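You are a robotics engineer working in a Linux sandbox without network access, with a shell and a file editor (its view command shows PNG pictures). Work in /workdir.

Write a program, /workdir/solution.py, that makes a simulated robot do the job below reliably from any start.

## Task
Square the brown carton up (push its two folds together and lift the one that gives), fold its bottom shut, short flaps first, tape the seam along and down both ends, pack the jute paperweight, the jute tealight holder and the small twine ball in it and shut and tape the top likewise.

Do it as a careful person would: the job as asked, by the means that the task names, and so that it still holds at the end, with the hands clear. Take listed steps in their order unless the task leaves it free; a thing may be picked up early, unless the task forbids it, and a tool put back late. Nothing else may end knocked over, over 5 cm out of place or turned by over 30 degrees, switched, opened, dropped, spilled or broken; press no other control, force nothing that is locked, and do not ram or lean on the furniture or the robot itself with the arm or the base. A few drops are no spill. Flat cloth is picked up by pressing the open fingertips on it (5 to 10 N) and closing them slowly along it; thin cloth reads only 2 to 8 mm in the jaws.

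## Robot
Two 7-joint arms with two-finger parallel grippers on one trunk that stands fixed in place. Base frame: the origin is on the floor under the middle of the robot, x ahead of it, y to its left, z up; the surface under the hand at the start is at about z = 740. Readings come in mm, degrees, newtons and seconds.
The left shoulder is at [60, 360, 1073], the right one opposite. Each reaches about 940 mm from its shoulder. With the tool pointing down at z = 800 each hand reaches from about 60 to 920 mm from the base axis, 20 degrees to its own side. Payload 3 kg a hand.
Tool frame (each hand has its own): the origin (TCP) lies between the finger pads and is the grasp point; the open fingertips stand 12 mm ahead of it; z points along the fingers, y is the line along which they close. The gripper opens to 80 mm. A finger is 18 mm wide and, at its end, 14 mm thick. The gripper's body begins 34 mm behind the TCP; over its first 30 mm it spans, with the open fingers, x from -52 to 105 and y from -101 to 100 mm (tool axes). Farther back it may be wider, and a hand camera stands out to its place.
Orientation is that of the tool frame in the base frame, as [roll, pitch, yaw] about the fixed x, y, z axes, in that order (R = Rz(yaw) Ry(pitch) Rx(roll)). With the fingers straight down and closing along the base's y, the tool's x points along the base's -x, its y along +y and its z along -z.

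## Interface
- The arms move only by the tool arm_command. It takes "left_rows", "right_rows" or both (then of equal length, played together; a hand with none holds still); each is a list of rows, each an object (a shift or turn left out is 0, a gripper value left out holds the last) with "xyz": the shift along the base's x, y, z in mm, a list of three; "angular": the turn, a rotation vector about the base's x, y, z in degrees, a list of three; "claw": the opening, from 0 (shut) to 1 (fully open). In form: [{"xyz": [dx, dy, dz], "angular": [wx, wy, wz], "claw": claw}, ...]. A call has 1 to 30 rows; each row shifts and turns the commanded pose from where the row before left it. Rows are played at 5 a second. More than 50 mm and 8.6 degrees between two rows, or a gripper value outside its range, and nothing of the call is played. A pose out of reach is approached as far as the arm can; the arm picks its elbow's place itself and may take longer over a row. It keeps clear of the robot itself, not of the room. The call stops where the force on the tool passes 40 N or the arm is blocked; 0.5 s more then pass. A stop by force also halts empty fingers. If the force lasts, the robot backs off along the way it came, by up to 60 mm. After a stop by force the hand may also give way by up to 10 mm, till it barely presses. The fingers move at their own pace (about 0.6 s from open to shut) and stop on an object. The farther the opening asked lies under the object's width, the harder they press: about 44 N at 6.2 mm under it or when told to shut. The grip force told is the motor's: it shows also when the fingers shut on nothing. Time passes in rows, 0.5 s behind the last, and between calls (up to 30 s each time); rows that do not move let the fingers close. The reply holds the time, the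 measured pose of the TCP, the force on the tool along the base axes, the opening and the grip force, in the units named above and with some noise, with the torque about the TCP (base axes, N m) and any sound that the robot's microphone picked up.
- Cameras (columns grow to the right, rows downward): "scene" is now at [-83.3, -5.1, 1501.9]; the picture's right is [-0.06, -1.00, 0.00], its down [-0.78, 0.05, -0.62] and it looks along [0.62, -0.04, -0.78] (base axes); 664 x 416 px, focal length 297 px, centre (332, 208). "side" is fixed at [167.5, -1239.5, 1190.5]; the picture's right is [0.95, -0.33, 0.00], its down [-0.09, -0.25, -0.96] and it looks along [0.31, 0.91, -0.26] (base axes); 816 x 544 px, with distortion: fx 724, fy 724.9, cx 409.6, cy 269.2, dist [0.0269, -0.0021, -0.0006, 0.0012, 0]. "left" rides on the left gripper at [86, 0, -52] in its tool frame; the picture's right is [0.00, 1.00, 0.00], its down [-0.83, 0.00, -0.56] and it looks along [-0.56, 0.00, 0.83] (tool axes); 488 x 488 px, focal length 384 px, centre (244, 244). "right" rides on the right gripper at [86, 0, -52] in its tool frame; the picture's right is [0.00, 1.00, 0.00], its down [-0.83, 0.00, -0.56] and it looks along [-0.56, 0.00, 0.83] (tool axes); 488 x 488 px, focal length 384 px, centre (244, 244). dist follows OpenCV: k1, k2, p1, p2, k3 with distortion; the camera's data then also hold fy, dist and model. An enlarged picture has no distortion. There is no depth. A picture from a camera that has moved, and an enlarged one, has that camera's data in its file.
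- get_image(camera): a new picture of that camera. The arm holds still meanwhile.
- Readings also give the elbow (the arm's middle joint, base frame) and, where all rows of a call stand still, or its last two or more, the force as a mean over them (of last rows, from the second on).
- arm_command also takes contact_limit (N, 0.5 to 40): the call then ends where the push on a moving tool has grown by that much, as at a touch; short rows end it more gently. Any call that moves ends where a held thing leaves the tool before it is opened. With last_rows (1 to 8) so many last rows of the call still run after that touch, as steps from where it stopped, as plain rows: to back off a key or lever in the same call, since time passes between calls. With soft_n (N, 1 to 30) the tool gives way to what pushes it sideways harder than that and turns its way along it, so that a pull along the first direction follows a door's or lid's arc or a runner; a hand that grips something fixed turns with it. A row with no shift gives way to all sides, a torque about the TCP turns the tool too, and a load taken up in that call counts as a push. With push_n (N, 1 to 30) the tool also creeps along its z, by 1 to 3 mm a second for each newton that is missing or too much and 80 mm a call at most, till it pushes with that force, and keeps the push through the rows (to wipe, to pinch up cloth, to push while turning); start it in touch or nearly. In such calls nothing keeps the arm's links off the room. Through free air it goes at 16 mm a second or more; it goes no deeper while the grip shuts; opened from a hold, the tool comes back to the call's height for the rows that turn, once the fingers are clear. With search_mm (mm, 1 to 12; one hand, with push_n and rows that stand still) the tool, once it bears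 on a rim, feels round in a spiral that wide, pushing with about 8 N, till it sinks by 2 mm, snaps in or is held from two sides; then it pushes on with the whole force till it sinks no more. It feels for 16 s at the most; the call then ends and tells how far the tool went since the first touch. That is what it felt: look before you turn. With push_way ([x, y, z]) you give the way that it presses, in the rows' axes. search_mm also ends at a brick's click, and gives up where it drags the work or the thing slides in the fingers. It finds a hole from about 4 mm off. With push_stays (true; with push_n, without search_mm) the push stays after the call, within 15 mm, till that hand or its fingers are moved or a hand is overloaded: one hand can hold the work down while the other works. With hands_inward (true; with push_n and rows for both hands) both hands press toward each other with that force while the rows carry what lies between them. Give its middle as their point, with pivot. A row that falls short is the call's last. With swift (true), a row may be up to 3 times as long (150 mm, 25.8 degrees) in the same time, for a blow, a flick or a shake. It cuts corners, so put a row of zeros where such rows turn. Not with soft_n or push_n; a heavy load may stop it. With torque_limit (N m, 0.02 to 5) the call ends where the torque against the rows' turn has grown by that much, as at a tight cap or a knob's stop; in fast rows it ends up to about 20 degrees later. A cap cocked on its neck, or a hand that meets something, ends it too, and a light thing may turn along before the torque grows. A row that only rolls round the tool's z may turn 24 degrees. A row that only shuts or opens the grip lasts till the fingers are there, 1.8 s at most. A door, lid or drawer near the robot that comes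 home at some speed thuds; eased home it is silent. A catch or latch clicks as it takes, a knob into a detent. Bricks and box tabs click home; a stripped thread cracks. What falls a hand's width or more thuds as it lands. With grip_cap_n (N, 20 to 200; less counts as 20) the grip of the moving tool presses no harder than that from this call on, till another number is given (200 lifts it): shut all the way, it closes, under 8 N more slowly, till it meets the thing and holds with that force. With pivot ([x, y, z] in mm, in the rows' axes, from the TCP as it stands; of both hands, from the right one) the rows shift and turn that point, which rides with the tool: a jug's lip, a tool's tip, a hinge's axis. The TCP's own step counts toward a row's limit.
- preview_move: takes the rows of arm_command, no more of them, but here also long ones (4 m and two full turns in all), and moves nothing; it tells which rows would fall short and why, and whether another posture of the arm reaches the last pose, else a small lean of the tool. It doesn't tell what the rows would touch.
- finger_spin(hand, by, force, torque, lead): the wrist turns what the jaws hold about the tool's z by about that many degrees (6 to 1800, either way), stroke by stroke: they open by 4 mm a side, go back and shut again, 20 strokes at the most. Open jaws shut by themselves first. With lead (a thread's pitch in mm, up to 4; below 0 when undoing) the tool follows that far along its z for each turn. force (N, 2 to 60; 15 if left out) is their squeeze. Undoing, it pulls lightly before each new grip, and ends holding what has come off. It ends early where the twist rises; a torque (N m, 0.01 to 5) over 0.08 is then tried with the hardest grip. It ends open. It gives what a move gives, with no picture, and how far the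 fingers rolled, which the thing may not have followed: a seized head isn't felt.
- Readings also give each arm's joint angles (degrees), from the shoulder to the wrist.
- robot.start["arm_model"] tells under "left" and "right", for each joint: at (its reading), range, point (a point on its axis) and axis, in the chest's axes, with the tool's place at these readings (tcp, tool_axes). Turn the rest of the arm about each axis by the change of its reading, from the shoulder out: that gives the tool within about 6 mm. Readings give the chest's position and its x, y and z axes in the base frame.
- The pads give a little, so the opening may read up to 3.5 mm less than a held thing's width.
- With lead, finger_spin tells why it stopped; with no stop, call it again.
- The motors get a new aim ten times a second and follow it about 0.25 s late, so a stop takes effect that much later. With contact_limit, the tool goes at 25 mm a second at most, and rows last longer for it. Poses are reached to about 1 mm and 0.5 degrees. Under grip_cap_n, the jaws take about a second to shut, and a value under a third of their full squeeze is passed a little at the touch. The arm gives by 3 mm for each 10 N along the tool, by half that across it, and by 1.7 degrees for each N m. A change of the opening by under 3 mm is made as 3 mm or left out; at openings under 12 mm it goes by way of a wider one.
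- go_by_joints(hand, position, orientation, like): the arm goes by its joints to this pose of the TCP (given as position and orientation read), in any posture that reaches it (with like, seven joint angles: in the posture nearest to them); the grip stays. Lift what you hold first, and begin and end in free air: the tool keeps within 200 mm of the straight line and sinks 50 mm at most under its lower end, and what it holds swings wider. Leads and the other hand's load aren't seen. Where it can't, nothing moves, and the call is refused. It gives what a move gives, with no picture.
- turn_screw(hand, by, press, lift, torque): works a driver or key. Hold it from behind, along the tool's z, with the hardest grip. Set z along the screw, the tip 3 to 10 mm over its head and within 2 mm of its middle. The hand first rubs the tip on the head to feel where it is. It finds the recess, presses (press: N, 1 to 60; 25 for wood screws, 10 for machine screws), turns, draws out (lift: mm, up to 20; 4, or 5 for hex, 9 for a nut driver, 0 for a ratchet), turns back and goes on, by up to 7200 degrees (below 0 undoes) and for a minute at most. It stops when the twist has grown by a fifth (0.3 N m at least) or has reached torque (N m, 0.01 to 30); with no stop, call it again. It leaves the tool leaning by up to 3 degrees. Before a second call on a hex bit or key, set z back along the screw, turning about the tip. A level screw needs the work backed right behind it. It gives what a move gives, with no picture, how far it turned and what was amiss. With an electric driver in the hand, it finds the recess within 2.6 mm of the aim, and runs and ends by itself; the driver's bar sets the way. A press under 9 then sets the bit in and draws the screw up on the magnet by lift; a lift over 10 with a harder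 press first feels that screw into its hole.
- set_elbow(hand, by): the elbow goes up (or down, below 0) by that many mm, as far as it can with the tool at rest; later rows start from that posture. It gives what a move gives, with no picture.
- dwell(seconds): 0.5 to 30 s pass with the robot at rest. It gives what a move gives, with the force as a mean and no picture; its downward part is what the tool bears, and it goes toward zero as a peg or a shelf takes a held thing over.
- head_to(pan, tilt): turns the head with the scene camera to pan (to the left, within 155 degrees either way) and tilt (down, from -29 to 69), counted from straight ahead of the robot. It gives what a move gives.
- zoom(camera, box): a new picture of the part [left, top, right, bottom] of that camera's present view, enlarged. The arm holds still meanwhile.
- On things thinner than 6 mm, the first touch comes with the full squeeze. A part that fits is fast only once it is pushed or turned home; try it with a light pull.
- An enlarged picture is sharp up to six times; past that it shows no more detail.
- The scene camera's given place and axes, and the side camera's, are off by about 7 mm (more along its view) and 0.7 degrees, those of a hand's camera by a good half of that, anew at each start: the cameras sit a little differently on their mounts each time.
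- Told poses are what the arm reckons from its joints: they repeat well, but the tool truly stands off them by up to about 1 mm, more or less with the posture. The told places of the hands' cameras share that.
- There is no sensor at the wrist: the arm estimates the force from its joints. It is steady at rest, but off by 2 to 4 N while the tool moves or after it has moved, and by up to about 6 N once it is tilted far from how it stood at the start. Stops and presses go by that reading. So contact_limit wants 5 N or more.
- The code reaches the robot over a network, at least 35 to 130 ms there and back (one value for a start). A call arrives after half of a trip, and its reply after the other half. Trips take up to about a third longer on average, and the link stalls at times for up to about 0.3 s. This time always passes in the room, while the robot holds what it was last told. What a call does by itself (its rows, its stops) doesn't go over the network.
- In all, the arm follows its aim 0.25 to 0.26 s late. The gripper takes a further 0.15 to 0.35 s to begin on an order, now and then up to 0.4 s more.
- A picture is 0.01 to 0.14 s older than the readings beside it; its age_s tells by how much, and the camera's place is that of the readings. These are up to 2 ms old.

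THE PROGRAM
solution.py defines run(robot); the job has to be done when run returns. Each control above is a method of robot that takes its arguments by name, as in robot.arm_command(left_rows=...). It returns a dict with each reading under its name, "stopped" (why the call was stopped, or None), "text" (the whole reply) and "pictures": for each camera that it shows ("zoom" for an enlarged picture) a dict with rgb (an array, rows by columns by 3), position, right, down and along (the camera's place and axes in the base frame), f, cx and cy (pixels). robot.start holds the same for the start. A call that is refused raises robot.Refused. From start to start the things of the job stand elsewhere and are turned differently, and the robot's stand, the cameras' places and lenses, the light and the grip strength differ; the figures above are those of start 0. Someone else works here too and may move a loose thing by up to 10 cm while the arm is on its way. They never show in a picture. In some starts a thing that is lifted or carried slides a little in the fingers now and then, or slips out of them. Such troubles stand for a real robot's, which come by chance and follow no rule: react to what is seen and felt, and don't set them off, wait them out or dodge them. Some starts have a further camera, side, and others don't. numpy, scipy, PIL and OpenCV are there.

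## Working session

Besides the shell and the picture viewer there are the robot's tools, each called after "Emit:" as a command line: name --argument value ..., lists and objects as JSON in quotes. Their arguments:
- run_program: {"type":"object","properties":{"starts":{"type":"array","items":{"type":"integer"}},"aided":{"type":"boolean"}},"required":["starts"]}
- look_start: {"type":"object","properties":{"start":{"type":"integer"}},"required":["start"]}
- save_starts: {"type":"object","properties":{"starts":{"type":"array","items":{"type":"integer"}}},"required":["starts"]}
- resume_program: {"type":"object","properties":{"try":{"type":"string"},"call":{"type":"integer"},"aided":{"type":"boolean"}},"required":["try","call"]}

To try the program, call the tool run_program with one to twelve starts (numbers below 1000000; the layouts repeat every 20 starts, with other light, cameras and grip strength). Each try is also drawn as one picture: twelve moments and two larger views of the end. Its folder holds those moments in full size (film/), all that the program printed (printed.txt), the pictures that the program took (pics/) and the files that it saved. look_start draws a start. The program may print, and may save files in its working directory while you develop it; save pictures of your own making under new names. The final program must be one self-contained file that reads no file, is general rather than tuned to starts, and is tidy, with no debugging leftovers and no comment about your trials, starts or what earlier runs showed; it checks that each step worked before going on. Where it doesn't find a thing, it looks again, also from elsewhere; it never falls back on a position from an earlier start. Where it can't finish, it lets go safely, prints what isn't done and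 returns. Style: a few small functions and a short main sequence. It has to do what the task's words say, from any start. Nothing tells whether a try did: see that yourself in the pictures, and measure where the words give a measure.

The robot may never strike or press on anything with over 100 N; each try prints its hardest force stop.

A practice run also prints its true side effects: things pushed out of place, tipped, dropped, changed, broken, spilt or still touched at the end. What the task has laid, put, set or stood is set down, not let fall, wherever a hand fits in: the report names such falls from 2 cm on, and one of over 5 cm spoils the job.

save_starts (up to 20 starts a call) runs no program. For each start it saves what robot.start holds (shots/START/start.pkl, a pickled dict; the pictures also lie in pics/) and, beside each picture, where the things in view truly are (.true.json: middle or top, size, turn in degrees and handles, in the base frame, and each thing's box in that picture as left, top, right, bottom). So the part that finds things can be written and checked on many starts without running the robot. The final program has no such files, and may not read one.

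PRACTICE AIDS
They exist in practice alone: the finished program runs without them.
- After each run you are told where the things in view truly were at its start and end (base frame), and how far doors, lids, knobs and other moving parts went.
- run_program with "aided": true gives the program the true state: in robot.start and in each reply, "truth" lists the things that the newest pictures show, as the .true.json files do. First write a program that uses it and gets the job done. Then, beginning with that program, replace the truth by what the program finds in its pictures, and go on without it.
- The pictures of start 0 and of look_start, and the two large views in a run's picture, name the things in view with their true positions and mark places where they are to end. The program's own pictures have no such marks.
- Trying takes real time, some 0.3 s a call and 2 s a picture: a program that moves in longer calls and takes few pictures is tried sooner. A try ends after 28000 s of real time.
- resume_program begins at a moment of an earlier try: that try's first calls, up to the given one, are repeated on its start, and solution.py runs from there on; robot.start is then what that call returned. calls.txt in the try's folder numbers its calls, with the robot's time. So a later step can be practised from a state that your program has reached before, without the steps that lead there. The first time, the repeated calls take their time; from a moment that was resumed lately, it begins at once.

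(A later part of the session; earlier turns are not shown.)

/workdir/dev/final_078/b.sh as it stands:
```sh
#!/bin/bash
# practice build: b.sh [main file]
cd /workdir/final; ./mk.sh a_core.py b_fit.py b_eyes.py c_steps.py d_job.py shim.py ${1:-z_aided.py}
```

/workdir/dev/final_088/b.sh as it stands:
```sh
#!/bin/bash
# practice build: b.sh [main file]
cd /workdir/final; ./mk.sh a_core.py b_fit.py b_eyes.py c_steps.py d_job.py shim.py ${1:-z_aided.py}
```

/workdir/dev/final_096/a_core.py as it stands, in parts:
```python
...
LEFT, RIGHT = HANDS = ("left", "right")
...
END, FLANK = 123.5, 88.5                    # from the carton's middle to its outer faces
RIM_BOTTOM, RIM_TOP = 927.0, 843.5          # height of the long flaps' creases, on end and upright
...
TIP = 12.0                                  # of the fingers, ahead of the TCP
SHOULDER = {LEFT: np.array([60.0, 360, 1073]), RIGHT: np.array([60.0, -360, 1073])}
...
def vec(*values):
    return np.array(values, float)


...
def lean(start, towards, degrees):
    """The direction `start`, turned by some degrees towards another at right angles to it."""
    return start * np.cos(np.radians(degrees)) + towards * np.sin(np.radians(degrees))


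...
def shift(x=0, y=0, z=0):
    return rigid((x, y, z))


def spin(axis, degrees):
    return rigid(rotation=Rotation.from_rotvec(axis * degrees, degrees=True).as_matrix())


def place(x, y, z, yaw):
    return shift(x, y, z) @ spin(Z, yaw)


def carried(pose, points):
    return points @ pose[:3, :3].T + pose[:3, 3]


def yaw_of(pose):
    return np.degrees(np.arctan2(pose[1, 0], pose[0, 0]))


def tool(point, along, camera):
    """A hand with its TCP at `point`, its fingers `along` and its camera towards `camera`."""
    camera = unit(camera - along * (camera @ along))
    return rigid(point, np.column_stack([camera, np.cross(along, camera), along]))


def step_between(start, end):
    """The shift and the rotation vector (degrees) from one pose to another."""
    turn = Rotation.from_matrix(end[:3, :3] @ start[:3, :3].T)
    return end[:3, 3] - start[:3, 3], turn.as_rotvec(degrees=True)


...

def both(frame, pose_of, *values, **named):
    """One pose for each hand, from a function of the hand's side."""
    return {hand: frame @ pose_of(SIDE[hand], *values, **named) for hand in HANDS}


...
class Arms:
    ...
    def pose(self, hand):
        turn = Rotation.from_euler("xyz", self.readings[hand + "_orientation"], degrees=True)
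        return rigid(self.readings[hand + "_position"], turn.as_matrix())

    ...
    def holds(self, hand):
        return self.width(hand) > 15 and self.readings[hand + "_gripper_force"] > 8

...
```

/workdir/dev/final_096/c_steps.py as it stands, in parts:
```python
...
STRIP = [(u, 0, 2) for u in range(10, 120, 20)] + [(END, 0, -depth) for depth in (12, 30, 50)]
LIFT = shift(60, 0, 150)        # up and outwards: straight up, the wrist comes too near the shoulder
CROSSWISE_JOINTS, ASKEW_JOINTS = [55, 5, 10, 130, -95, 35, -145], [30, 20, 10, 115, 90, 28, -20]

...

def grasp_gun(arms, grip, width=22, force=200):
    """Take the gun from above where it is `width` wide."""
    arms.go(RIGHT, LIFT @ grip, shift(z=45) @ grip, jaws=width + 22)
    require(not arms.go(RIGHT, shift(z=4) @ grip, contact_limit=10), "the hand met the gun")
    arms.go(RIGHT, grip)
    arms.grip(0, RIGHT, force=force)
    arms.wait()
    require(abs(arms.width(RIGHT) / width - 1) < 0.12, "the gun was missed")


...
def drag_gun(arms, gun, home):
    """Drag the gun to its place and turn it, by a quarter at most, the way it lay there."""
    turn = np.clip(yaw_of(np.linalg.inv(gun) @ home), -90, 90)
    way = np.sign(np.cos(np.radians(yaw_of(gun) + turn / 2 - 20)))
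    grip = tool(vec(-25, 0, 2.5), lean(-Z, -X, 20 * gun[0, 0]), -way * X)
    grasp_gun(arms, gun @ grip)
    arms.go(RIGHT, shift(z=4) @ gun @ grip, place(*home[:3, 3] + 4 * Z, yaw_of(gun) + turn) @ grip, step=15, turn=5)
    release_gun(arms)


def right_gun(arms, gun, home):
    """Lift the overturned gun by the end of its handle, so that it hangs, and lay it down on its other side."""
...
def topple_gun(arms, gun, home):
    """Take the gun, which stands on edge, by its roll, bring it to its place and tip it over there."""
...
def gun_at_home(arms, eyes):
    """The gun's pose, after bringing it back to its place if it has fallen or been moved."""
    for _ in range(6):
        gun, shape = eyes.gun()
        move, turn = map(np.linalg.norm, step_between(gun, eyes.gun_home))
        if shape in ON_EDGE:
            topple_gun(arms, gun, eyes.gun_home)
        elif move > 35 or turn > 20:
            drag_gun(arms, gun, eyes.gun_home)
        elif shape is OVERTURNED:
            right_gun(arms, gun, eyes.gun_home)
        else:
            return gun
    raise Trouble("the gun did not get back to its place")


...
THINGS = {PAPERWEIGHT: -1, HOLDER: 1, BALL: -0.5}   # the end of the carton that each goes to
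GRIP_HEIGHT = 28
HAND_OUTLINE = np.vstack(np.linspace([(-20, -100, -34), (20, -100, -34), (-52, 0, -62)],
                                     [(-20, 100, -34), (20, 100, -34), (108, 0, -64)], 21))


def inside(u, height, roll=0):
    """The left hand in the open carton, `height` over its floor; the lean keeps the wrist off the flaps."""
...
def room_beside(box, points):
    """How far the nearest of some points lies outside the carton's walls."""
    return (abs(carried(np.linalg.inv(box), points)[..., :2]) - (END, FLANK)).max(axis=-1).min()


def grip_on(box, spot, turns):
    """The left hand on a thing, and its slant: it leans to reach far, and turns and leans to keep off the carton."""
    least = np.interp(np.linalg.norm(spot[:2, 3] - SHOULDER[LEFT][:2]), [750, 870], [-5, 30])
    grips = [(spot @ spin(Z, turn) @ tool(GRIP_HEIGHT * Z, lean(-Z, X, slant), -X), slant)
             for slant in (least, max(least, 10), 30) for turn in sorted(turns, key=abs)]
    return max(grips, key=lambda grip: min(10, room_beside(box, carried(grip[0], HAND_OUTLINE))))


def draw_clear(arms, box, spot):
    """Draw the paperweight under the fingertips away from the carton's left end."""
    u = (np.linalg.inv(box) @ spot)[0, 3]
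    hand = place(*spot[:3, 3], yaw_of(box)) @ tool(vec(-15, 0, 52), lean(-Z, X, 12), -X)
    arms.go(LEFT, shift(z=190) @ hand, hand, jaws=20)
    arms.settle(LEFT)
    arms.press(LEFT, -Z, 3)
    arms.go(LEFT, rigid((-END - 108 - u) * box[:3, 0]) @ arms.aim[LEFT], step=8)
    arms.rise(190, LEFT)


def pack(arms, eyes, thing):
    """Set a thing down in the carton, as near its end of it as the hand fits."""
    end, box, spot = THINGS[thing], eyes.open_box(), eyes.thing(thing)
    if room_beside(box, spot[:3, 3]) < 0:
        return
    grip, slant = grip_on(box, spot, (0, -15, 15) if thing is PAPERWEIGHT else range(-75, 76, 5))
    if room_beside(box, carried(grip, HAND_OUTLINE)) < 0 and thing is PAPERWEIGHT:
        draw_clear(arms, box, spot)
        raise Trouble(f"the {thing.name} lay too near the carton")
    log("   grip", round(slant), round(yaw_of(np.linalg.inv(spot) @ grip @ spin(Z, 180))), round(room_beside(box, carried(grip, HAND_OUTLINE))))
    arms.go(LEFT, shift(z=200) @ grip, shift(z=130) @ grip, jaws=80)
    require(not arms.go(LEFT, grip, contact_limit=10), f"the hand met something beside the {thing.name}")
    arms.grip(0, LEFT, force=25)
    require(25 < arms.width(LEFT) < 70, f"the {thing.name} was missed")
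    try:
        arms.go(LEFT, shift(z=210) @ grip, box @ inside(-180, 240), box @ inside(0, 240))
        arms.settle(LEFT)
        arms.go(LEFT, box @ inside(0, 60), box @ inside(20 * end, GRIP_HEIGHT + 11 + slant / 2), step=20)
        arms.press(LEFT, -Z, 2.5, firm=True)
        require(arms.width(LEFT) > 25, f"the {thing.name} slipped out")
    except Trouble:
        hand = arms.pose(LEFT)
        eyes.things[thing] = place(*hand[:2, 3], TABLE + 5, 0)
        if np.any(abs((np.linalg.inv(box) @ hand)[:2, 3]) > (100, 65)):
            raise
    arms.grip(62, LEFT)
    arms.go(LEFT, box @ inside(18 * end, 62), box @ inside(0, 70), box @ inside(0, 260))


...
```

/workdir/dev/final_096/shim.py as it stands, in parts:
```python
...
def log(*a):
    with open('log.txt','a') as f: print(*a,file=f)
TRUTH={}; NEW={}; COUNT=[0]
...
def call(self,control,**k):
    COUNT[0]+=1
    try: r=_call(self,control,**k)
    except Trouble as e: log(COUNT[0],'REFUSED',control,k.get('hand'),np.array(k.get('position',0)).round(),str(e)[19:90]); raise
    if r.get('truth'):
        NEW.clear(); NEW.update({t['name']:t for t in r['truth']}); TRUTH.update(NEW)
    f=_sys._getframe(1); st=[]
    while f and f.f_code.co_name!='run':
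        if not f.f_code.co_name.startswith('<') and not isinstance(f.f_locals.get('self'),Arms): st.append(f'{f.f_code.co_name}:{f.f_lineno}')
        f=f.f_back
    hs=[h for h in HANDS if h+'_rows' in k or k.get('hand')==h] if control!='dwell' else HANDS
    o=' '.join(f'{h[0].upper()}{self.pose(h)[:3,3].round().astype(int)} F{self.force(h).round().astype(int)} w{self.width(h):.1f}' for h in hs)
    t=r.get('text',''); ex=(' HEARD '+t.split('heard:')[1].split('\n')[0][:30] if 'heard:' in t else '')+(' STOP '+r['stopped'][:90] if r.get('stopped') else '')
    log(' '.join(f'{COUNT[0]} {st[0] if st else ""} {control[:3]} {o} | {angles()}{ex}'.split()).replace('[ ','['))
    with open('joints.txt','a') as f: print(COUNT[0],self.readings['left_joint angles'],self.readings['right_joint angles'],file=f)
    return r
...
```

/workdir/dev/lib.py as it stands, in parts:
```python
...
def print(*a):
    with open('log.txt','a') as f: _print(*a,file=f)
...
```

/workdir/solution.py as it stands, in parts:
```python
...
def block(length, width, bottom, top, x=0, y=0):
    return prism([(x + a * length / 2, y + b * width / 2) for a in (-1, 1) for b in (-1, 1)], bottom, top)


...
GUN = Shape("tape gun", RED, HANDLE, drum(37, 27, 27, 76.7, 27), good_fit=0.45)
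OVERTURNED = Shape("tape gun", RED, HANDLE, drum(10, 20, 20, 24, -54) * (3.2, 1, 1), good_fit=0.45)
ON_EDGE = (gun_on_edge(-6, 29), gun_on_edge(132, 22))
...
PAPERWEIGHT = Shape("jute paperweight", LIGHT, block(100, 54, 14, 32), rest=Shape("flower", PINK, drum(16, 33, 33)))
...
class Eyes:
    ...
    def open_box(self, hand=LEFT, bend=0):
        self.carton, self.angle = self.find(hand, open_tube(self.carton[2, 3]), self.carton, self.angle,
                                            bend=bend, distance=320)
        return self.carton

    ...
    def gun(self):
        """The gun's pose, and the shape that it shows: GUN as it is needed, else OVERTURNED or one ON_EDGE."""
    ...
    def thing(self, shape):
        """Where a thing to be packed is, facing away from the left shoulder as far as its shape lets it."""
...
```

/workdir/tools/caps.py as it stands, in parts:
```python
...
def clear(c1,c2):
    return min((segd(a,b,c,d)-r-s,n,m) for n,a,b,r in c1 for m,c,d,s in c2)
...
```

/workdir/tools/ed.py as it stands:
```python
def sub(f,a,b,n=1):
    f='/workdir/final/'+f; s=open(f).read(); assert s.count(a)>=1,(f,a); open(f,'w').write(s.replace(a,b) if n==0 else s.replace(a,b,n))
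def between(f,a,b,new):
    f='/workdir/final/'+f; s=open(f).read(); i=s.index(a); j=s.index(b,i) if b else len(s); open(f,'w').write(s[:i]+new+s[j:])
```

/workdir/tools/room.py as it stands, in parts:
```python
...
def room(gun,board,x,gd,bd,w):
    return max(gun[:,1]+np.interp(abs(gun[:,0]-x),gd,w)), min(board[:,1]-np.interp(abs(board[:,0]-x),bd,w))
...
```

```bash
cd /workdir; cp -r final dev/final_097; cat > /tmp/e.py <<'E'
exec(open('/workdir/tools/ed.py').read())
sub('a_core.py','''def both(frame''','''def span(hand, pose):
    """How far a pose lies from a hand's shoulder, seen from above."""
    return np.linalg.norm(pose[:2, 3] - SHOULDER[hand][:2])


def both(frame''')
sub('c_steps.py','''LIFT = shift(60, 0, 150)        # up and outwards: straight up, the wrist comes too near the shoulder
''','')
sub('c_steps.py','''def grasp_gun(''','''def over(grip):
    """A pose above a grip on the gun, with the wrist neither too near the shoulder nor too far from it."""
    return shift(np.interp(span(RIGHT, grip), [725, 825], [60, -40]), 0, 150) @ grip


def grasp_gun(''')
sub('c_steps.py','LIFT @ grip','over(grip)',0)
sub('c_steps.py','''    grip = tool(vec(-25, 0, 2.5), lean(-Z, -X, 20 * gun[0, 0]), -way * X)
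''','''    far = np.interp(max(span(RIGHT, gun), span(RIGHT, home)), [600, 800], [0, 1]) * (way > 0)
    grip = tool(vec(-25 - 45 * far, 0, 2.5), lean(-Z, X, (45 * far - 20) * gun[0, 0]), -way * X)
''')
between('c_steps.py','        move, turn = map(np.linalg.norm, step_between(gun, eyes.gun_home))','        else:\n            return gun','''        goal = eyes.gun_home if shape is GUN else shift(min(0, 570 - eyes.gun_home[0, 3])) @ eyes.gun_home
        move, turn = map(np.linalg.norm, step_between(gun, goal))
        if shape in ON_EDGE:
            topple_gun(arms, gun, goal)
        elif move > 35 or turn > 20:
            drag_gun(arms, gun, goal)
        elif shape is OVERTURNED:
            right_gun(arms, gun, goal)
''')
sub('c_steps.py','''    """The gun's pose, after bringing it back to its place if it has fallen or been moved."""''',
'''    """The gun's pose, after righting it within easy reach and bringing it back, if it has fallen or been moved."""''')
between('c_steps.py','def grip_on(','def draw_clear','''def room_for(grip, box, others):
    """How far the open hand keeps off the carton, and the backs of its fingers off the other things."""
    fingers = carried(grip, block(18, 110, -TIP, TIP))[:, :2]
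    gaps = [np.linalg.norm(fingers - other[:2, 3], axis=1).min() - 28 for other in others]
    return min(10, room_beside(box, carried(grip, HAND_OUTLINE)), *gaps)


def grip_on(box, spot, holds, others):
    """The left hand on a thing, and its slant: it leans to reach far, and takes the first hold that has room."""
    least = np.interp(span(LEFT, spot), [750, 870], [-5, 30])
    grips = [(spot @ hold @ tool(GRIP_HEIGHT * Z, lean(-Z, X, slant), -X), slant)
             for slant in (least, max(least, 10), 30) for hold in holds]
    return max(grips, key=lambda grip: room_for(grip[0], box, others))


''')
sub('c_steps.py','''                                     [(-20, 100, -34), (20, 100, -34), (108, 0, -64)], 21))
''','''                                     [(-20, 100, -34), (20, 100, -34), (108, 0, -64)], 21))
ROUND_HOLDS = [spin(Z, turn) for turn in sorted(range(-75, 76, 5), key=abs)]
OBLONG_HOLDS = [*(spin(Z, turn) for turn in (0, -15, 15)), *(shift(x, y) for y in (0, -7, 7) for x in (-8, 25))]
''')
between('c_steps.py','    end, box, spot = THINGS[thing]','    if room_beside(box, carried(grip','''    end, box = THINGS[thing], eyes.open_box()
    others = [eyes.thing(other) for other in list(THINGS)[list(THINGS).index(thing) + 1:]]
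    spot = eyes.thing(thing)
    if room_beside(box, spot[:3, 3]) < 0:
        return
    grip, slant = grip_on(box, spot, OBLONG_HOLDS if thing is PAPERWEIGHT else ROUND_HOLDS, others)
''')
sub('c_steps.py','round(room_beside(box, carried(grip, HAND_OUTLINE))))','round(room_for(grip, box, others)), (np.linalg.inv(spot) @ grip)[:2, 3])')
sub('c_steps.py','tool(vec(-15, 0, 52), lean(-Z, X, 12), -X)','tool(vec(min(8, -END - 44 - u), 0, 52), lean(-Z, X, 12), -X)')
sub('shim.py','''        NEW.clear(); NEW.update''','''        for t in r['truth']:
            o=TRUTH.get(t['name'])
            if o and 'centre' in t and not t['name'].startswith('brown') and np.linalg.norm(vec(*t['centre'])-o['centre'])>4 and not (self.holds(LEFT) or self.holds(RIGHT)): log('   MOVED',t['name'],vec(*o['centre']).round(),vec(*t['centre']).round(),'yaw',round(t['yaw']))
        NEW.clear(); NEW.update''')
E
python3 /tmp/e.py; final/b.sh; cat > /tmp/t.py <<'E'
exec(open('/workdir/solution.py').read())
box=place(385,-270,RIM_TOP,-90); spot=place(419,121,749,-8)
for o in ([(0,-100),(0,100)],[(15.5,-74.6),(0,100)],[(0,-74.6),(0,100)],[(-15,-74.6),(0,100)],[(8,-74.6),(0,100)],[(0,-100),(20,74)]):
    others=[spot@shift(*p) for p in o]; g,s=grip_on(box,spot,OBLONG_HOLDS,others)
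    print(o,(np.linalg.inv(spot)@g)[:2,3],round(yaw_of(np.linalg.inv(spot)@g@spin(Z,180))),s,round(room_for(g,box,others),1))
E
python3 /tmp/t.py
```

```text
[(0, -100), (0, 100)] [0. 0.] 0 -5.0 10
[(15.5, -74.6), (0, 100)] [-8.  7.] 0 -5.0 1.8
[(0, -74.6), (0, 100)] [25.  7.] 0 -5.0 2.5
[(-15, -74.6), (0, 100)] [25.  7.] 0 -5.0 10
[(8, -74.6), (0, 100)] [25.  7.] 0 -5.0 -0.5
[(0, -100), (20, 74)] [-8. -7.] 0 -5.0 3.6
```

```bash
cd /workdir; cat > /tmp/e.py <<'E'
exec(open('/workdir/tools/ed.py').read())
between('c_steps.py','OBLONG_HOLDS = ','\n\n\ndef inside','OBLONG_HOLDS = [place(x, y, 0, turn) for x in (0, 25) for y in (0, -5, 5) for turn in (0, -15, 15)]')
E
python3 /tmp/e.py; final/b.sh; sed -i 's/(8,-74.6),(0,100)\]/(8,-74.6),(0,100)],[(12,-74.6),(0,100)],[(22,-74.6),(0,100)]/' /tmp/t.py; python3 /tmp/t.py
```

```text
[(0, -100), (0, 100)] [0. 0.] 0 -5.0 10
[(15.5, -74.6), (0, 100)] [0. 5.] -15 -5.0 3.2
[(0, -74.6), (0, 100)] [25.  5.] 15 -5.0 10
[(-15, -74.6), (0, 100)] [25.  0.] 15 -5.0 10
[(8, -74.6), (0, 100)] [25.  5.] 15 -5.0 4.2
[(12, -74.6), (0, 100)] [25.  5.] 15 -5.0 1.6
[(22, -74.6), (0, 100)] [0. 5.] -15 -5.0 7.7
[(0, -100), (20, 74)] [ 0. -5.] 15 -5.0 5.8
```

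Emit:
run_program --starts '[205,206,153,154,155,156,157,158,159,160,168,170]' --aided true

```text
start 205: the program ran to its end; ended at 1254 s after 642 calls; force stops 0; side effects: none; picture: runs/098_start205/film.png
truly, at the start (base frame, mm): jute paperweight middle [703.0, 113.0, 765.0], turned -158.0 degrees; brown carton inside top [592.0, -210.0, 828.0], turned -89.0 degrees; jute tealight holder middle [666.0, 206.0, 769.0], turned -158.0 degrees; small twine ball middle [741.0, 21.0, 770.0], turned -158.0 degrees; brown carton back bottom flap middle [546.0, -381.0, 752.0], turned to 0.0 degrees (shut 90.0, open 0.0); brown carton right bottom flap middle [550.0, -416.0, 745.0], turned to -0.0 degrees (shut 90.0, open 0.0); brown carton back wall middle [640.0, -379.0, 752.0], turned to 178.0 degrees (shut 90.0, open 0.0); brown carton front bottom flap middle [543.0, -211.0, 742.0], turned to 0.0 degrees (shut 90.0, open 0.0); brown carton right wall middle [640.0, -414.0, 745.0], turned to 2.0 degrees (shut 90.0, open 0.0); brown carton left bottom flap middle [546.0, -176.0, 749.0], turned to 0.0 degrees (shut 90.0, open 0.0); brown carton left wall middle [636.0, -174.0, 749.0], turned to 2.0 degrees (shut 90.0, open 0.0); brown carton back top flap middle [733.0, -377.0, 752.0], turned to 0.0 degrees (shut 90.0, open 0.0); brown carton right top flap middle [730.0, -413.0, 745.0], turned to -0.0 degrees (shut 90.0, open 0.0); project board middle [703.0, 113.0, 744.0], turned -158.0 degrees; brown carton front top flap middle [730.0, -208.0, 742.0], turned to 0.0 degrees (shut 90.0, open 0.0); brown carton left top flap middle [726.0, -173.0, 749.0], turned to 0.0 degrees (shut 90.0, open 0.0)
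truly, at the end (base frame, mm): brown carton middle [671.0, -162.0, 792.0], turned -91.0 degrees; jute paperweight middle [607.0, -77.0, 763.0], turned -180.0 degrees; brown carton inside top [585.0, -161.0, 748.0], turned -91.0 degrees; jute tealight holder middle [611.0, -249.0, 767.0], turned -140.0 degrees; small twine ball middle [603.0, -156.0, 764.0], turned -138.0 degrees; red tape gun middle [766.0, -624.0, 769.0], turned -1.0 degrees; brown carton right wall middle [583.0, -285.0, 792.0], turned to 88.3 degrees (shut 90.0, open 0.0); brown carton right top flap middle [583.0, -242.0, 839.0], turned to 90.0 degrees (shut 90.0, open 0.0)
truly, parts that move: brown carton back bottom flap turns from 90 (shut) to 0 (open) degrees: 0 at the start, -1.6 to 90.3 on the way, 90 at the end; brown carton right bottom flap turns from 90 (shut) to 0 (open) degrees: -0 at the start, -0.1 to 123.3 on the way, 89.7 at the end; brown carton back wall turns from 90 (shut) to 0 (open) degrees: 178 at the start, 47.6 to 178 on the way, 91.7 at the end; brown carton front bottom flap turns from 90 (shut) to 0 (open) degrees: 0 at the start, 0 to 90.3 on the way, 90 at the end; brown carton right wall turns from 90 (shut) to 0 (open) degrees: 2 at the start, 2 to 132.4 on the way, 88.3 at the end; brown carton left bottom flap turns from 90 (shut) to 0 (open) degrees: 0 at the start, -3.4 to 124.6 on the way, 89.7 at the end; brown carton left wall turns from 90 (shut) to 0 (open) degrees: 2 at the start, 2 to 132.4 on the way, 88.3 at the end; brown carton back top flap turns from 90 (shut) to 0 (open) degrees: 0 at the start, -4.4 to 90.3 on the way, 90.3 at the end

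start 206: the program ran to its end; ended at 1096 s after 581 calls; force stops 0; side effects: none; picture: runs/098_start206/film.png
truly, at the start (base frame, mm): jute paperweight middle [419.0, 121.0, 765.0], turned -8.0 degrees; brown carton inside top [364.0, -214.0, 828.0], turned -67.0 degrees; jute tealight holder middle [405.0, 22.0, 769.0], turned -8.0 degrees; small twine ball middle [433.0, 220.0, 770.0], turned -8.0 degrees; brown carton back wall middle [473.0, -352.0, 752.0], turned to 178.0 degrees (shut 90.0, open 0.0); brown carton back top flap middle [559.0, -314.0, 752.0], turned to 0.0 degrees (shut 90.0, open 0.0); brown carton right wall middle [487.0, -384.0, 745.0], turned to 2.0 degrees (shut 90.0, open 0.0); brown carton right top flap middle [569.0, -348.0, 745.0], turned to -0.0 degrees (shut 90.0, open 0.0); brown carton back bottom flap middle [386.0, -389.0, 752.0], turned to 0.0 degrees (shut 90.0, open 0.0); brown carton right bottom flap middle [404.0, -420.0, 745.0], turned to -0.0 degrees (shut 90.0, open 0.0); brown carton front top flap middle [491.0, -159.0, 742.0], turned to 0.0 degrees (shut 90.0, open 0.0); red tape gun middle [511.0, -570.0, 769.0], turned 11.0 degrees; brown carton left wall middle [391.0, -164.0, 749.0], turned to 2.0 degrees (shut 90.0, open 0.0); brown carton left top flap middle [474.0, -128.0, 749.0], turned to 0.0 degrees (shut 90.0, open 0.0); project board middle [419.0, 121.0, 744.0], turned -8.0 degrees; brown carton front bottom flap middle [319.0, -233.0, 742.0], turned to 0.0 degrees (shut 90.0, open 0.0)
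truly, at the end (base frame, mm): brown carton middle [476.0, -280.0, 792.0], turned -89.0 degrees; jute paperweight middle [407.0, -193.0, 763.0], turned 2.0 degrees; brown carton inside top [389.0, -281.0, 748.0], turned -89.0 degrees; jute tealight holder middle [415.0, -361.0, 767.0], turned 45.0 degrees; small twine ball middle [407.0, -273.0, 764.0], turned 16.0 degrees; red tape gun middle [513.0, -570.0, 769.0], turned 11.0 degrees; brown carton right top flap middle [389.0, -362.0, 839.0], turned to 90.0 degrees (shut 90.0, open 0.0); brown carton right wall middle [391.0, -406.0, 792.0], turned to 88.2 degrees (shut 90.0, open 0.0); brown carton front top flap middle [433.0, -281.0, 843.0], turned to 90.2 degrees (shut 90.0, open 0.0); brown carton back top flap middle [346.0, -287.0, 843.0], turned to 90.3 degrees (shut 90.0, open 0.0); brown carton right bottom flap middle [389.0, -362.0, 745.0], turned to 89.7 degrees (shut 90.0, open 0.0); brown carton back wall middle [302.0, -287.0, 792.0], turned to 91.8 degrees (shut 90.0, open 0.0); brown carton front bottom flap middle [433.0, -281.0, 742.0], turned to 90.0 degrees (shut 90.0, open 0.0); brown carton left top flap middle [389.0, -205.0, 839.0], turned to 90.0 degrees (shut 90.0, open 0.0); lining kit tray middle [610.0, 658.0, 758.0], turned -90.0 degrees; brown carton back bottom flap middle [346.0, -287.0, 742.0], turned to 90.0 degrees (shut 90.0, open 0.0)
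truly, parts that move: brown carton back wall turns from 90 (shut) to 0 (open) degrees: 178 at the start, 49.9 to 178 on the way, 91.8 at the end; brown carton back top flap turns from 90 (shut) to 0 (open) degrees: 0 at the start, -6.5 to 90.3 on the way, 90.3 at the end; brown carton right wall turns from 90 (shut) to 0 (open) degrees: 2 at the start, 2 to 130.1 on the way, 88.2 at the end; brown carton right top flap turns from 90 (shut) to 0 (open) degrees: -0 at the start, -2.1 to 124.4 on the way, 90 at the end; brown carton back bottom flap turns from 90 (shut) to 0 (open) degrees: 0 at the start, 0 to 90.3 on the way, 90 at the end; brown carton right bottom flap turns from 90 (shut) to 0 (open) degrees: -0 at the start, -0 to 123.1 on the way, 89.7 at the end; brown carton front top flap turns from 90 (shut) to 0 (open) degrees: 0 at the start, -0.1 to 90.3 on the way, 90.2 at the end; brown carton left wall turns from 90 (shut) to 0 (open) degrees: 2 at the start, 2 to 130.1 on the way, 88.2 at the end

start 153: the program ran to its end; ended at 1095 s after 582 calls; force stops 0; side effects: none; picture: runs/098_start153/film.png
truly, at the start (base frame, mm): brown carton middle [523.0, -181.0, 742.0], turned -85.0 degrees; jute paperweight middle [645.0, 162.0, 765.0], turned 138.0 degrees; brown carton inside top [478.0, -185.0, 828.0], turned -85.0 degrees; jute tealight holder middle [712.0, 236.0, 769.0], turned 138.0 degrees; small twine ball middle [577.0, 87.0, 770.0], turned 138.0 degrees; brown carton back bottom flap middle [444.0, -359.0, 752.0], turned to 0.0 degrees (shut 90.0, open 0.0); brown carton front bottom flap middle [429.0, -189.0, 742.0], turned to 0.0 degrees (shut 90.0, open 0.0); brown carton back wall middle [537.0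, -351.0, 752.0], turned to 178.0 degrees (shut 90.0, open 0.0); brown carton left bottom flap middle [430.0, -154.0, 749.0], turned to 0.0 degrees (shut 90.0, open 0.0); brown carton left wall middle [520.0, -146.0, 749.0], turned to 2.0 degrees (shut 90.0, open 0.0); project board middle [645.0, 162.0, 744.0], turned 138.0 degrees; brown carton back top flap middle [631.0, -342.0, 752.0], turned to 0.0 degrees (shut 90.0, open 0.0); brown carton front top flap middle [616.0, -173.0, 742.0], turned to 0.0 degrees (shut 90.0, open 0.0); brown carton left top flap middle [609.0, -139.0, 749.0], turned to 0.0 degrees (shut 90.0, open 0.0)
truly, at the end (base frame, mm): brown carton middle [542.0, -216.0, 792.0], turned -89.0 degrees; jute paperweight middle [471.0, -127.0, 764.0], turned -177.0 degrees; brown carton inside top [456.0, -218.0, 748.0], turned -89.0 degrees; jute tealight holder middle [483.0, -293.0, 767.0], turned 153.0 degrees; small twine ball middle [475.0, -212.0, 764.0], turned 168.0 degrees; red tape gun middle [603.0, -628.0, 769.0], turned -13.0 degrees; brown carton right top flap middle [456.0, -300.0, 839.0], turned to 90.0 degrees (shut 90.0, open 0.0)
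truly, parts that move: brown carton back bottom flap turns from 90 (shut) to 0 (open) degrees: 0 at the start, -1.2 to 90.3 on the way, 90 at the end; brown carton front bottom flap turns from 90 (shut) to 0 (open) degrees: 0 at the start, 0 to 90.3 on the way, 90 at the end; brown carton back wall turns from 90 (shut) to 0 (open) degrees: 178 at the start, 49.4 to 178 on the way, 91.8 at the end; brown carton left bottom flap turns from 90 (shut) to 0 (open) degrees: 0 at the start, -3.3 to 123.5 on the way, 89.7 at the end; brown carton left wall turns from 90 (shut) to 0 (open) degrees: 2 at the start, 2 to 130.6 on the way, 88.2 at the end; brown carton back top flap turns from 90 (shut) to 0 (open) degrees: 0 at the start, -2.7 to 90.3 on the way, 90.3 at the end; brown carton front top flap turns from 90 (shut) to 0 (open) degrees: 0 at the start, -2 to 90.3 on the way, 90.2 at the end; brown carton left top flap turns from 90 (shut) to 0 (open) degrees: 0 at the start, -0.9 to 123 on the way, 90 at the end

start 154: the program ran to its end; ended at 1137 s after 604 calls; force stops 1, the hardest at 40 N; side effects: none; picture: runs/098_start154/film.png
truly, at the start (base frame, mm): brown carton middle [520.0, -90.0, 742.0], turned -90.0 degrees; jute paperweight middle [578.0, 245.0, 765.0], turned 76.0 degrees; brown carton inside top [475.0, -90.0, 828.0], turned -90.0 degrees; jute tealight holder middle [675.0, 220.0, 769.0], turned 76.0 degrees; small twine ball middle [481.0, 270.0, 770.0], turned 76.0 degrees; brown carton back wall middle [520.0, -260.0, 752.0], turned to 178.0 degrees (shut 90.0, open 0.0); brown carton back bottom flap middle [426.0, -260.0, 752.0], turned to 0.0 degrees (shut 90.0, open 0.0); brown carton right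 wall middle [520.0, -295.0, 745.0], turned to 2.0 degrees (shut 90.0, open 0.0); brown carton back top flap middle [614.0, -260.0, 752.0], turned to 0.0 degrees (shut 90.0, open 0.0); brown carton right bottom flap middle [430.0, -295.0, 745.0], turned to -0.0 degrees (shut 90.0, open 0.0); brown carton right top flap middle [610.0, -295.0, 745.0], turned to -0.0 degrees (shut 90.0, open 0.0); brown carton left wall middle [520.0, -55.0, 749.0], turned to 2.0 degrees (shut 90.0, open 0.0); brown carton front bottom flap middle [426.0, -90.0, 742.0], turned to 0.0 degrees (shut 90.0, open 0.0); brown carton front top flap middle [614.0, -90.0, 742.0], turned to 0.0 degrees (shut 90.0, open 0.0); brown carton left bottom flap middle [430.0, -55.0, 749.0], turned to 0.0 degrees (shut 90.0, open 0.0); brown carton left top flap middle [610.0, -55.0, 749.0], turned to 0.0 degrees (shut 90.0, open 0.0)
truly, at the end (base frame, mm): brown carton middle [488.0, -194.0, 792.0], turned -91.0 degrees; jute paperweight middle [421.0, -102.0, 764.0], turned -179.0 degrees; brown carton inside top [401.0, -193.0, 748.0], turned -91.0 degrees; jute tealight holder middle [423.0, -269.0, 767.0], turned 86.0 degrees; small twine ball middle [422.0, -189.0, 764.0], turned 119.0 degrees; red tape gun middle [552.0, -478.0, 769.0], turned 0.0 degrees; brown carton right top flap middle [399.0, -274.0, 839.0], turned to 90.0 degrees (shut 90.0, open 0.0); brown carton right wall middle [399.0, -317.0, 792.0], turned to 88.2 degrees (shut 90.0, open 0.0); brown carton front top flap middle [444.0, -193.0, 843.0], turned to 90.2 degrees (shut 90.0, open 0.0); brown carton back top flap middle [357.0, -197.0, 843.0], turned to 90.3 degrees (shut 90.0, open 0.0); brown carton right bottom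 flap middle [399.0, -274.0, 745.0], turned to 89.7 degrees (shut 90.0, open 0.0); brown carton front bottom flap middle [444.0, -193.0, 742.0], turned to 90.0 degrees (shut 90.0, open 0.0); brown carton back wall middle [314.0, -197.0, 792.0], turned to 91.8 degrees (shut 90.0, open 0.0); brown carton left top flap middle [403.0, -117.0, 839.0], turned to 90.0 degrees (shut 90.0, open 0.0); brown carton back bottom flap middle [357.0, -197.0, 742.0], turned to 90.0 degrees (shut 90.0, open 0.0)
truly, parts that move: brown carton back wall turns from 90 (shut) to 0 (open) degrees: 178 at the start, 55 to 178 on the way, 91.8 at the end; brown carton back bottom flap turns from 90 (shut) to 0 (open) degrees: 0 at the start, -1.3 to 90.3 on the way, 90 at the end; brown carton right wall turns from 90 (shut) to 0 (open) degrees: 2 at the start, 2 to 125 on the way, 88.2 at the end; brown carton back top flap turns from 90 (shut) to 0 (open) degrees: 0 at the start, -4.5 to 90.3 on the way, 90.3 at the end; brown carton right bottom flap turns from 90 (shut) to 0 (open) degrees: -0 at the start, -0 to 120.4 on the way, 89.7 at the end; brown carton right top flap turns from 90 (shut) to 0 (open) degrees: -0 at the start, -2.3 to 124.1 on the way, 90 at the end; brown carton left wall turns from 90 (shut) to 0 (open) degrees: 2 at the start, 2 to 125 on the way, 88.2 at the end; brown carton front bottom flap turns from 90 (shut) to 0 (open) degrees: 0 at the start, -2.1 to 90.3 on the way, 90 at the end
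Trouble: the small twine ball was missed.

start 155: the program ran to its end; ended at 1180 s after 622 calls; force stops 0; side effects: none; picture: runs/098_start155/film.png
truly, at the start (base frame, mm): brown carton middle [420.0, -140.0, 742.0], turned -90.0 degrees; jute paperweight middle [489.0, 153.0, 765.0], turned 97.0 degrees; brown carton inside top [375.0, -140.0, 828.0], turned -90.0 degrees; jute tealight holder middle [588.0, 166.0, 769.0], turned 97.0 degrees; small twine ball middle [390.0, 140.0, 770.0], turned 97.0 degrees; brown carton back top flap middle [514.0, -310.0, 752.0], turned to 0.0 degrees (shut 90.0, open 0.0); brown carton back wall middle [420.0, -310.0, 752.0], turned to 178.0 degrees (shut 90.0, open 0.0); brown carton front top flap middle [514.0, -140.0, 742.0], turned to 0.0 degrees (shut 90.0, open 0.0); brown carton left top flap middle [510.0, -105.0, 749.0], turned to 0.0 degrees (shut 90.0, open 0.0); brown carton left wall middle [420.0, -105.0, 749.0], turned to 2.0 degrees (shut 90.0, open 0.0); carton leaflet middle [715.0, -195.0, 873.0], turned -90.0 degrees; brown carton back bottom flap middle [326.0, -310.0, 752.0], turned to 0.0 degrees (shut 90.0, open 0.0); brown carton front bottom flap middle [326.0, -140.0, 742.0], turned to 0.0 degrees (shut 90.0, open 0.0); brown carton left bottom flap middle [330.0, -105.0, 749.0], turned to 0.0 degrees (shut 90.0, open 0.0); project board middle [489.0, 153.0, 744.0], turned 97.0 degrees; red tape gun middle [450.0, -530.0, 769.0], turned 0.0 degrees
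truly, at the end (base frame, mm): brown carton middle [473.0, -199.0, 792.0], turned -90.0 degrees; jute paperweight middle [405.0, -108.0, 764.0], turned -178.0 degrees; brown carton inside top [386.0, -199.0, 748.0], turned -90.0 degrees; jute tealight holder middle [407.0, -272.0, 767.0], turned 137.0 degrees; small twine ball middle [406.0, -193.0, 764.0], turned 131.0 degrees; red tape gun middle [448.0, -530.0, 769.0], turned 1.0 degrees; brown carton right top flap middle [385.0, -280.0, 839.0], turned to 90.0 degrees (shut 90.0, open 0.0); brown carton right wall middle [386.0, -324.0, 792.0], turned to 88.4 degrees (shut 90.0, open 0.0); brown carton back top flap middle [342.0, -204.0, 843.0], turned to 90.3 degrees (shut 90.0, open 0.0); brown carton front top flap middle [429.0, -199.0, 843.0], turned to 90.1 degrees (shut 90.0, open 0.0); lining kit tray middle [560.0, 708.0, 758.0], turned -90.0 degrees; brown carton back wall middle [299.0, -204.0, 792.0], turned to 91.6 degrees (shut 90.0, open 0.0); brown carton back bottom flap middle [342.0, -204.0, 742.0], turned to 90.0 degrees (shut 90.0, open 0.0); brown carton front bottom flap middle [429.0, -199.0, 742.0], turned to 90.0 degrees (shut 90.0, open 0.0); brown carton left top flap middle [387.0, -123.0, 839.0], turned to 90.0 degrees (shut 90.0, open 0.0)
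truly, parts that move: brown carton back top flap turns from 90 (shut) to 0 (open) degrees: 0 at the start, -1.8 to 90.3 on the way, 90.3 at the end; brown carton back wall turns from 90 (shut) to 0 (open) degrees: 178 at the start, 51 to 178 on the way, 91.6 at the end; brown carton front top flap turns from 90 (shut) to 0 (open) degrees: 0 at the start, 0 to 90.2 on the way, 90.1 at the end; brown carton left top flap turns from 90 (shut) to 0 (open) degrees: 0 at the start, -0.9 to 121.4 on the way, 90 at the end; brown carton left wall turns from 90 (shut) to 0 (open) degrees: 2 at the start, 2 to 129 on the way, 88.4 at the end; brown carton back bottom flap turns from 90 (shut) to 0 (open) degrees: 0 at the start, 0 to 90.3 on the way, 90 at the end; brown carton front bottom flap turns from 90 (shut) to 0 (open) degrees: 0 at the start, -3.2 to 90.3 on the way, 90 at the end; brown carton left bottom flap turns from 90 (shut) to 0 (open) degrees: 0 at the start, -3.6 to 122.9 on the way, 89.7 at the end
Trouble: the left bottom flap was missed.
Trouble: the arm was stopped (stopped in row 13 (left hand): the held thing left the tool; the commanded pose is now the measured one).

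start 156: the program ran to its end; ended at 1142 s after 618 calls; force stops 0; side effects: none; picture: runs/098_start156/film.png
truly, at the start (base frame, mm): jute paperweight middle [619.0, 150.0, 765.0], turned 123.0 degrees; brown carton inside top [363.0, -162.0, 828.0], turned -78.0 degrees; jute tealight holder middle [703.0, 204.0, 769.0], turned 123.0 degrees; small twine ball middle [535.0, 96.0, 770.0], turned 123.0 degrees; carton leaflet middle [784.0, -266.0, 873.0], turned -105.0 degrees; brown carton back top flap middle [533.0, -301.0, 752.0], turned to 0.0 degrees (shut 90.0, open 0.0); brown carton right top flap middle [537.0, -336.0, 745.0], turned to -0.0 degrees (shut 90.0, open 0.0); project board middle [619.0, 150.0, 744.0], turned 123.0 degrees; brown carton back wall middle [442.0, -320.0, 752.0], turned to 178.0 degrees (shut 90.0, open 0.0); brown carton front top flap middle [499.0, -134.0, 742.0], turned to 0.0 degrees (shut 90.0, open 0.0); brown carton right wall middle [449.0, -354.0, 745.0], turned to 2.0 degrees (shut 90.0, open 0.0); brown carton left top flap middle [488.0, -101.0, 749.0], turned to 0.0 degrees (shut 90.0, open 0.0); brown carton left wall middle [400.0, -119.0, 749.0], turned to 2.0 degrees (shut 90.0, open 0.0); brown carton back bottom flap middle [350.0, -339.0, 752.0], turned to 0.0 degrees (shut 90.0, open 0.0); brown carton right bottom flap middle [361.0, -372.0, 745.0], turned to -0.0 degrees (shut 90.0, open 0.0); brown carton front bottom flap middle [315.0, -172.0, 742.0], turned to 0.0 degrees (shut 90.0, open 0.0)
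truly, at the end (base frame, mm): brown carton middle [474.0, -189.0, 792.0], turned -89.0 degrees; jute paperweight middle [409.0, -98.0, 764.0], turned -178.0 degrees; brown carton inside top [388.0, -190.0, 748.0], turned -89.0 degrees; jute tealight holder middle [411.0, -262.0, 767.0], turned 136.0 degrees; small twine ball middle [407.0, -184.0, 764.0], turned -169.0 degrees; red tape gun middle [455.0, -586.0, 769.0], turned -7.0 degrees; brown carton right wall middle [389.0, -314.0, 792.0], turned to 88.3 degrees (shut 90.0, open 0.0); brown carton right top flap middle [387.0, -271.0, 839.0], turned to 90.0 degrees (shut 90.0, open 0.0); brown carton right bottom flap middle [387.0, -271.0, 745.0], turned to 89.7 degrees (shut 90.0, open 0.0); lining kit tray middle [610.0, 658.0, 758.0], turned -90.0 degrees; brown carton back top flap middle [344.0, -195.0, 843.0], turned to 90.3 degrees (shut 90.0, open 0.0); brown carton front top flap middle [431.0, -189.0, 843.0], turned to 90.1 degrees (shut 90.0, open 0.0)
truly, parts that move: brown carton back top flap turns from 90 (shut) to 0 (open) degrees: 0 at the start, -2.5 to 90.3 on the way, 90.3 at the end; brown carton right top flap turns from 90 (shut) to 0 (open) degrees: -0 at the start, -2 to 124.4 on the way, 90 at the end; brown carton back wall turns from 90 (shut) to 0 (open) degrees: 178 at the start, 50.5 to 178 on the way, 91.7 at the end; brown carton front top flap turns from 90 (shut) to 0 (open) degrees: 0 at the start, -0.3 to 90.2 on the way, 90.1 at the end; brown carton right wall turns from 90 (shut) to 0 (open) degrees: 2 at the start, 2 to 129.5 on the way, 88.3 at the end; brown carton left top flap turns from 90 (shut) to 0 (open) degrees: 0 at the start, -1.2 to 122.3 on the way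, 90 at the end; brown carton left wall turns from 90 (shut) to 0 (open) degrees: 2 at the start, 2 to 129.5 on the way, 88.3 at the end; brown carton back bottom flap turns from 90 (shut) to 0 (open) degrees: 0 at the start, 0 to 90.2 on the way, 90 at the end
Trouble: the small twine ball was missed.

start 157: the program ran to its end; ended at 1069 s after 562 calls; force stops 1, the hardest at 40 N; side effects: none; picture: runs/098_start157/film.png
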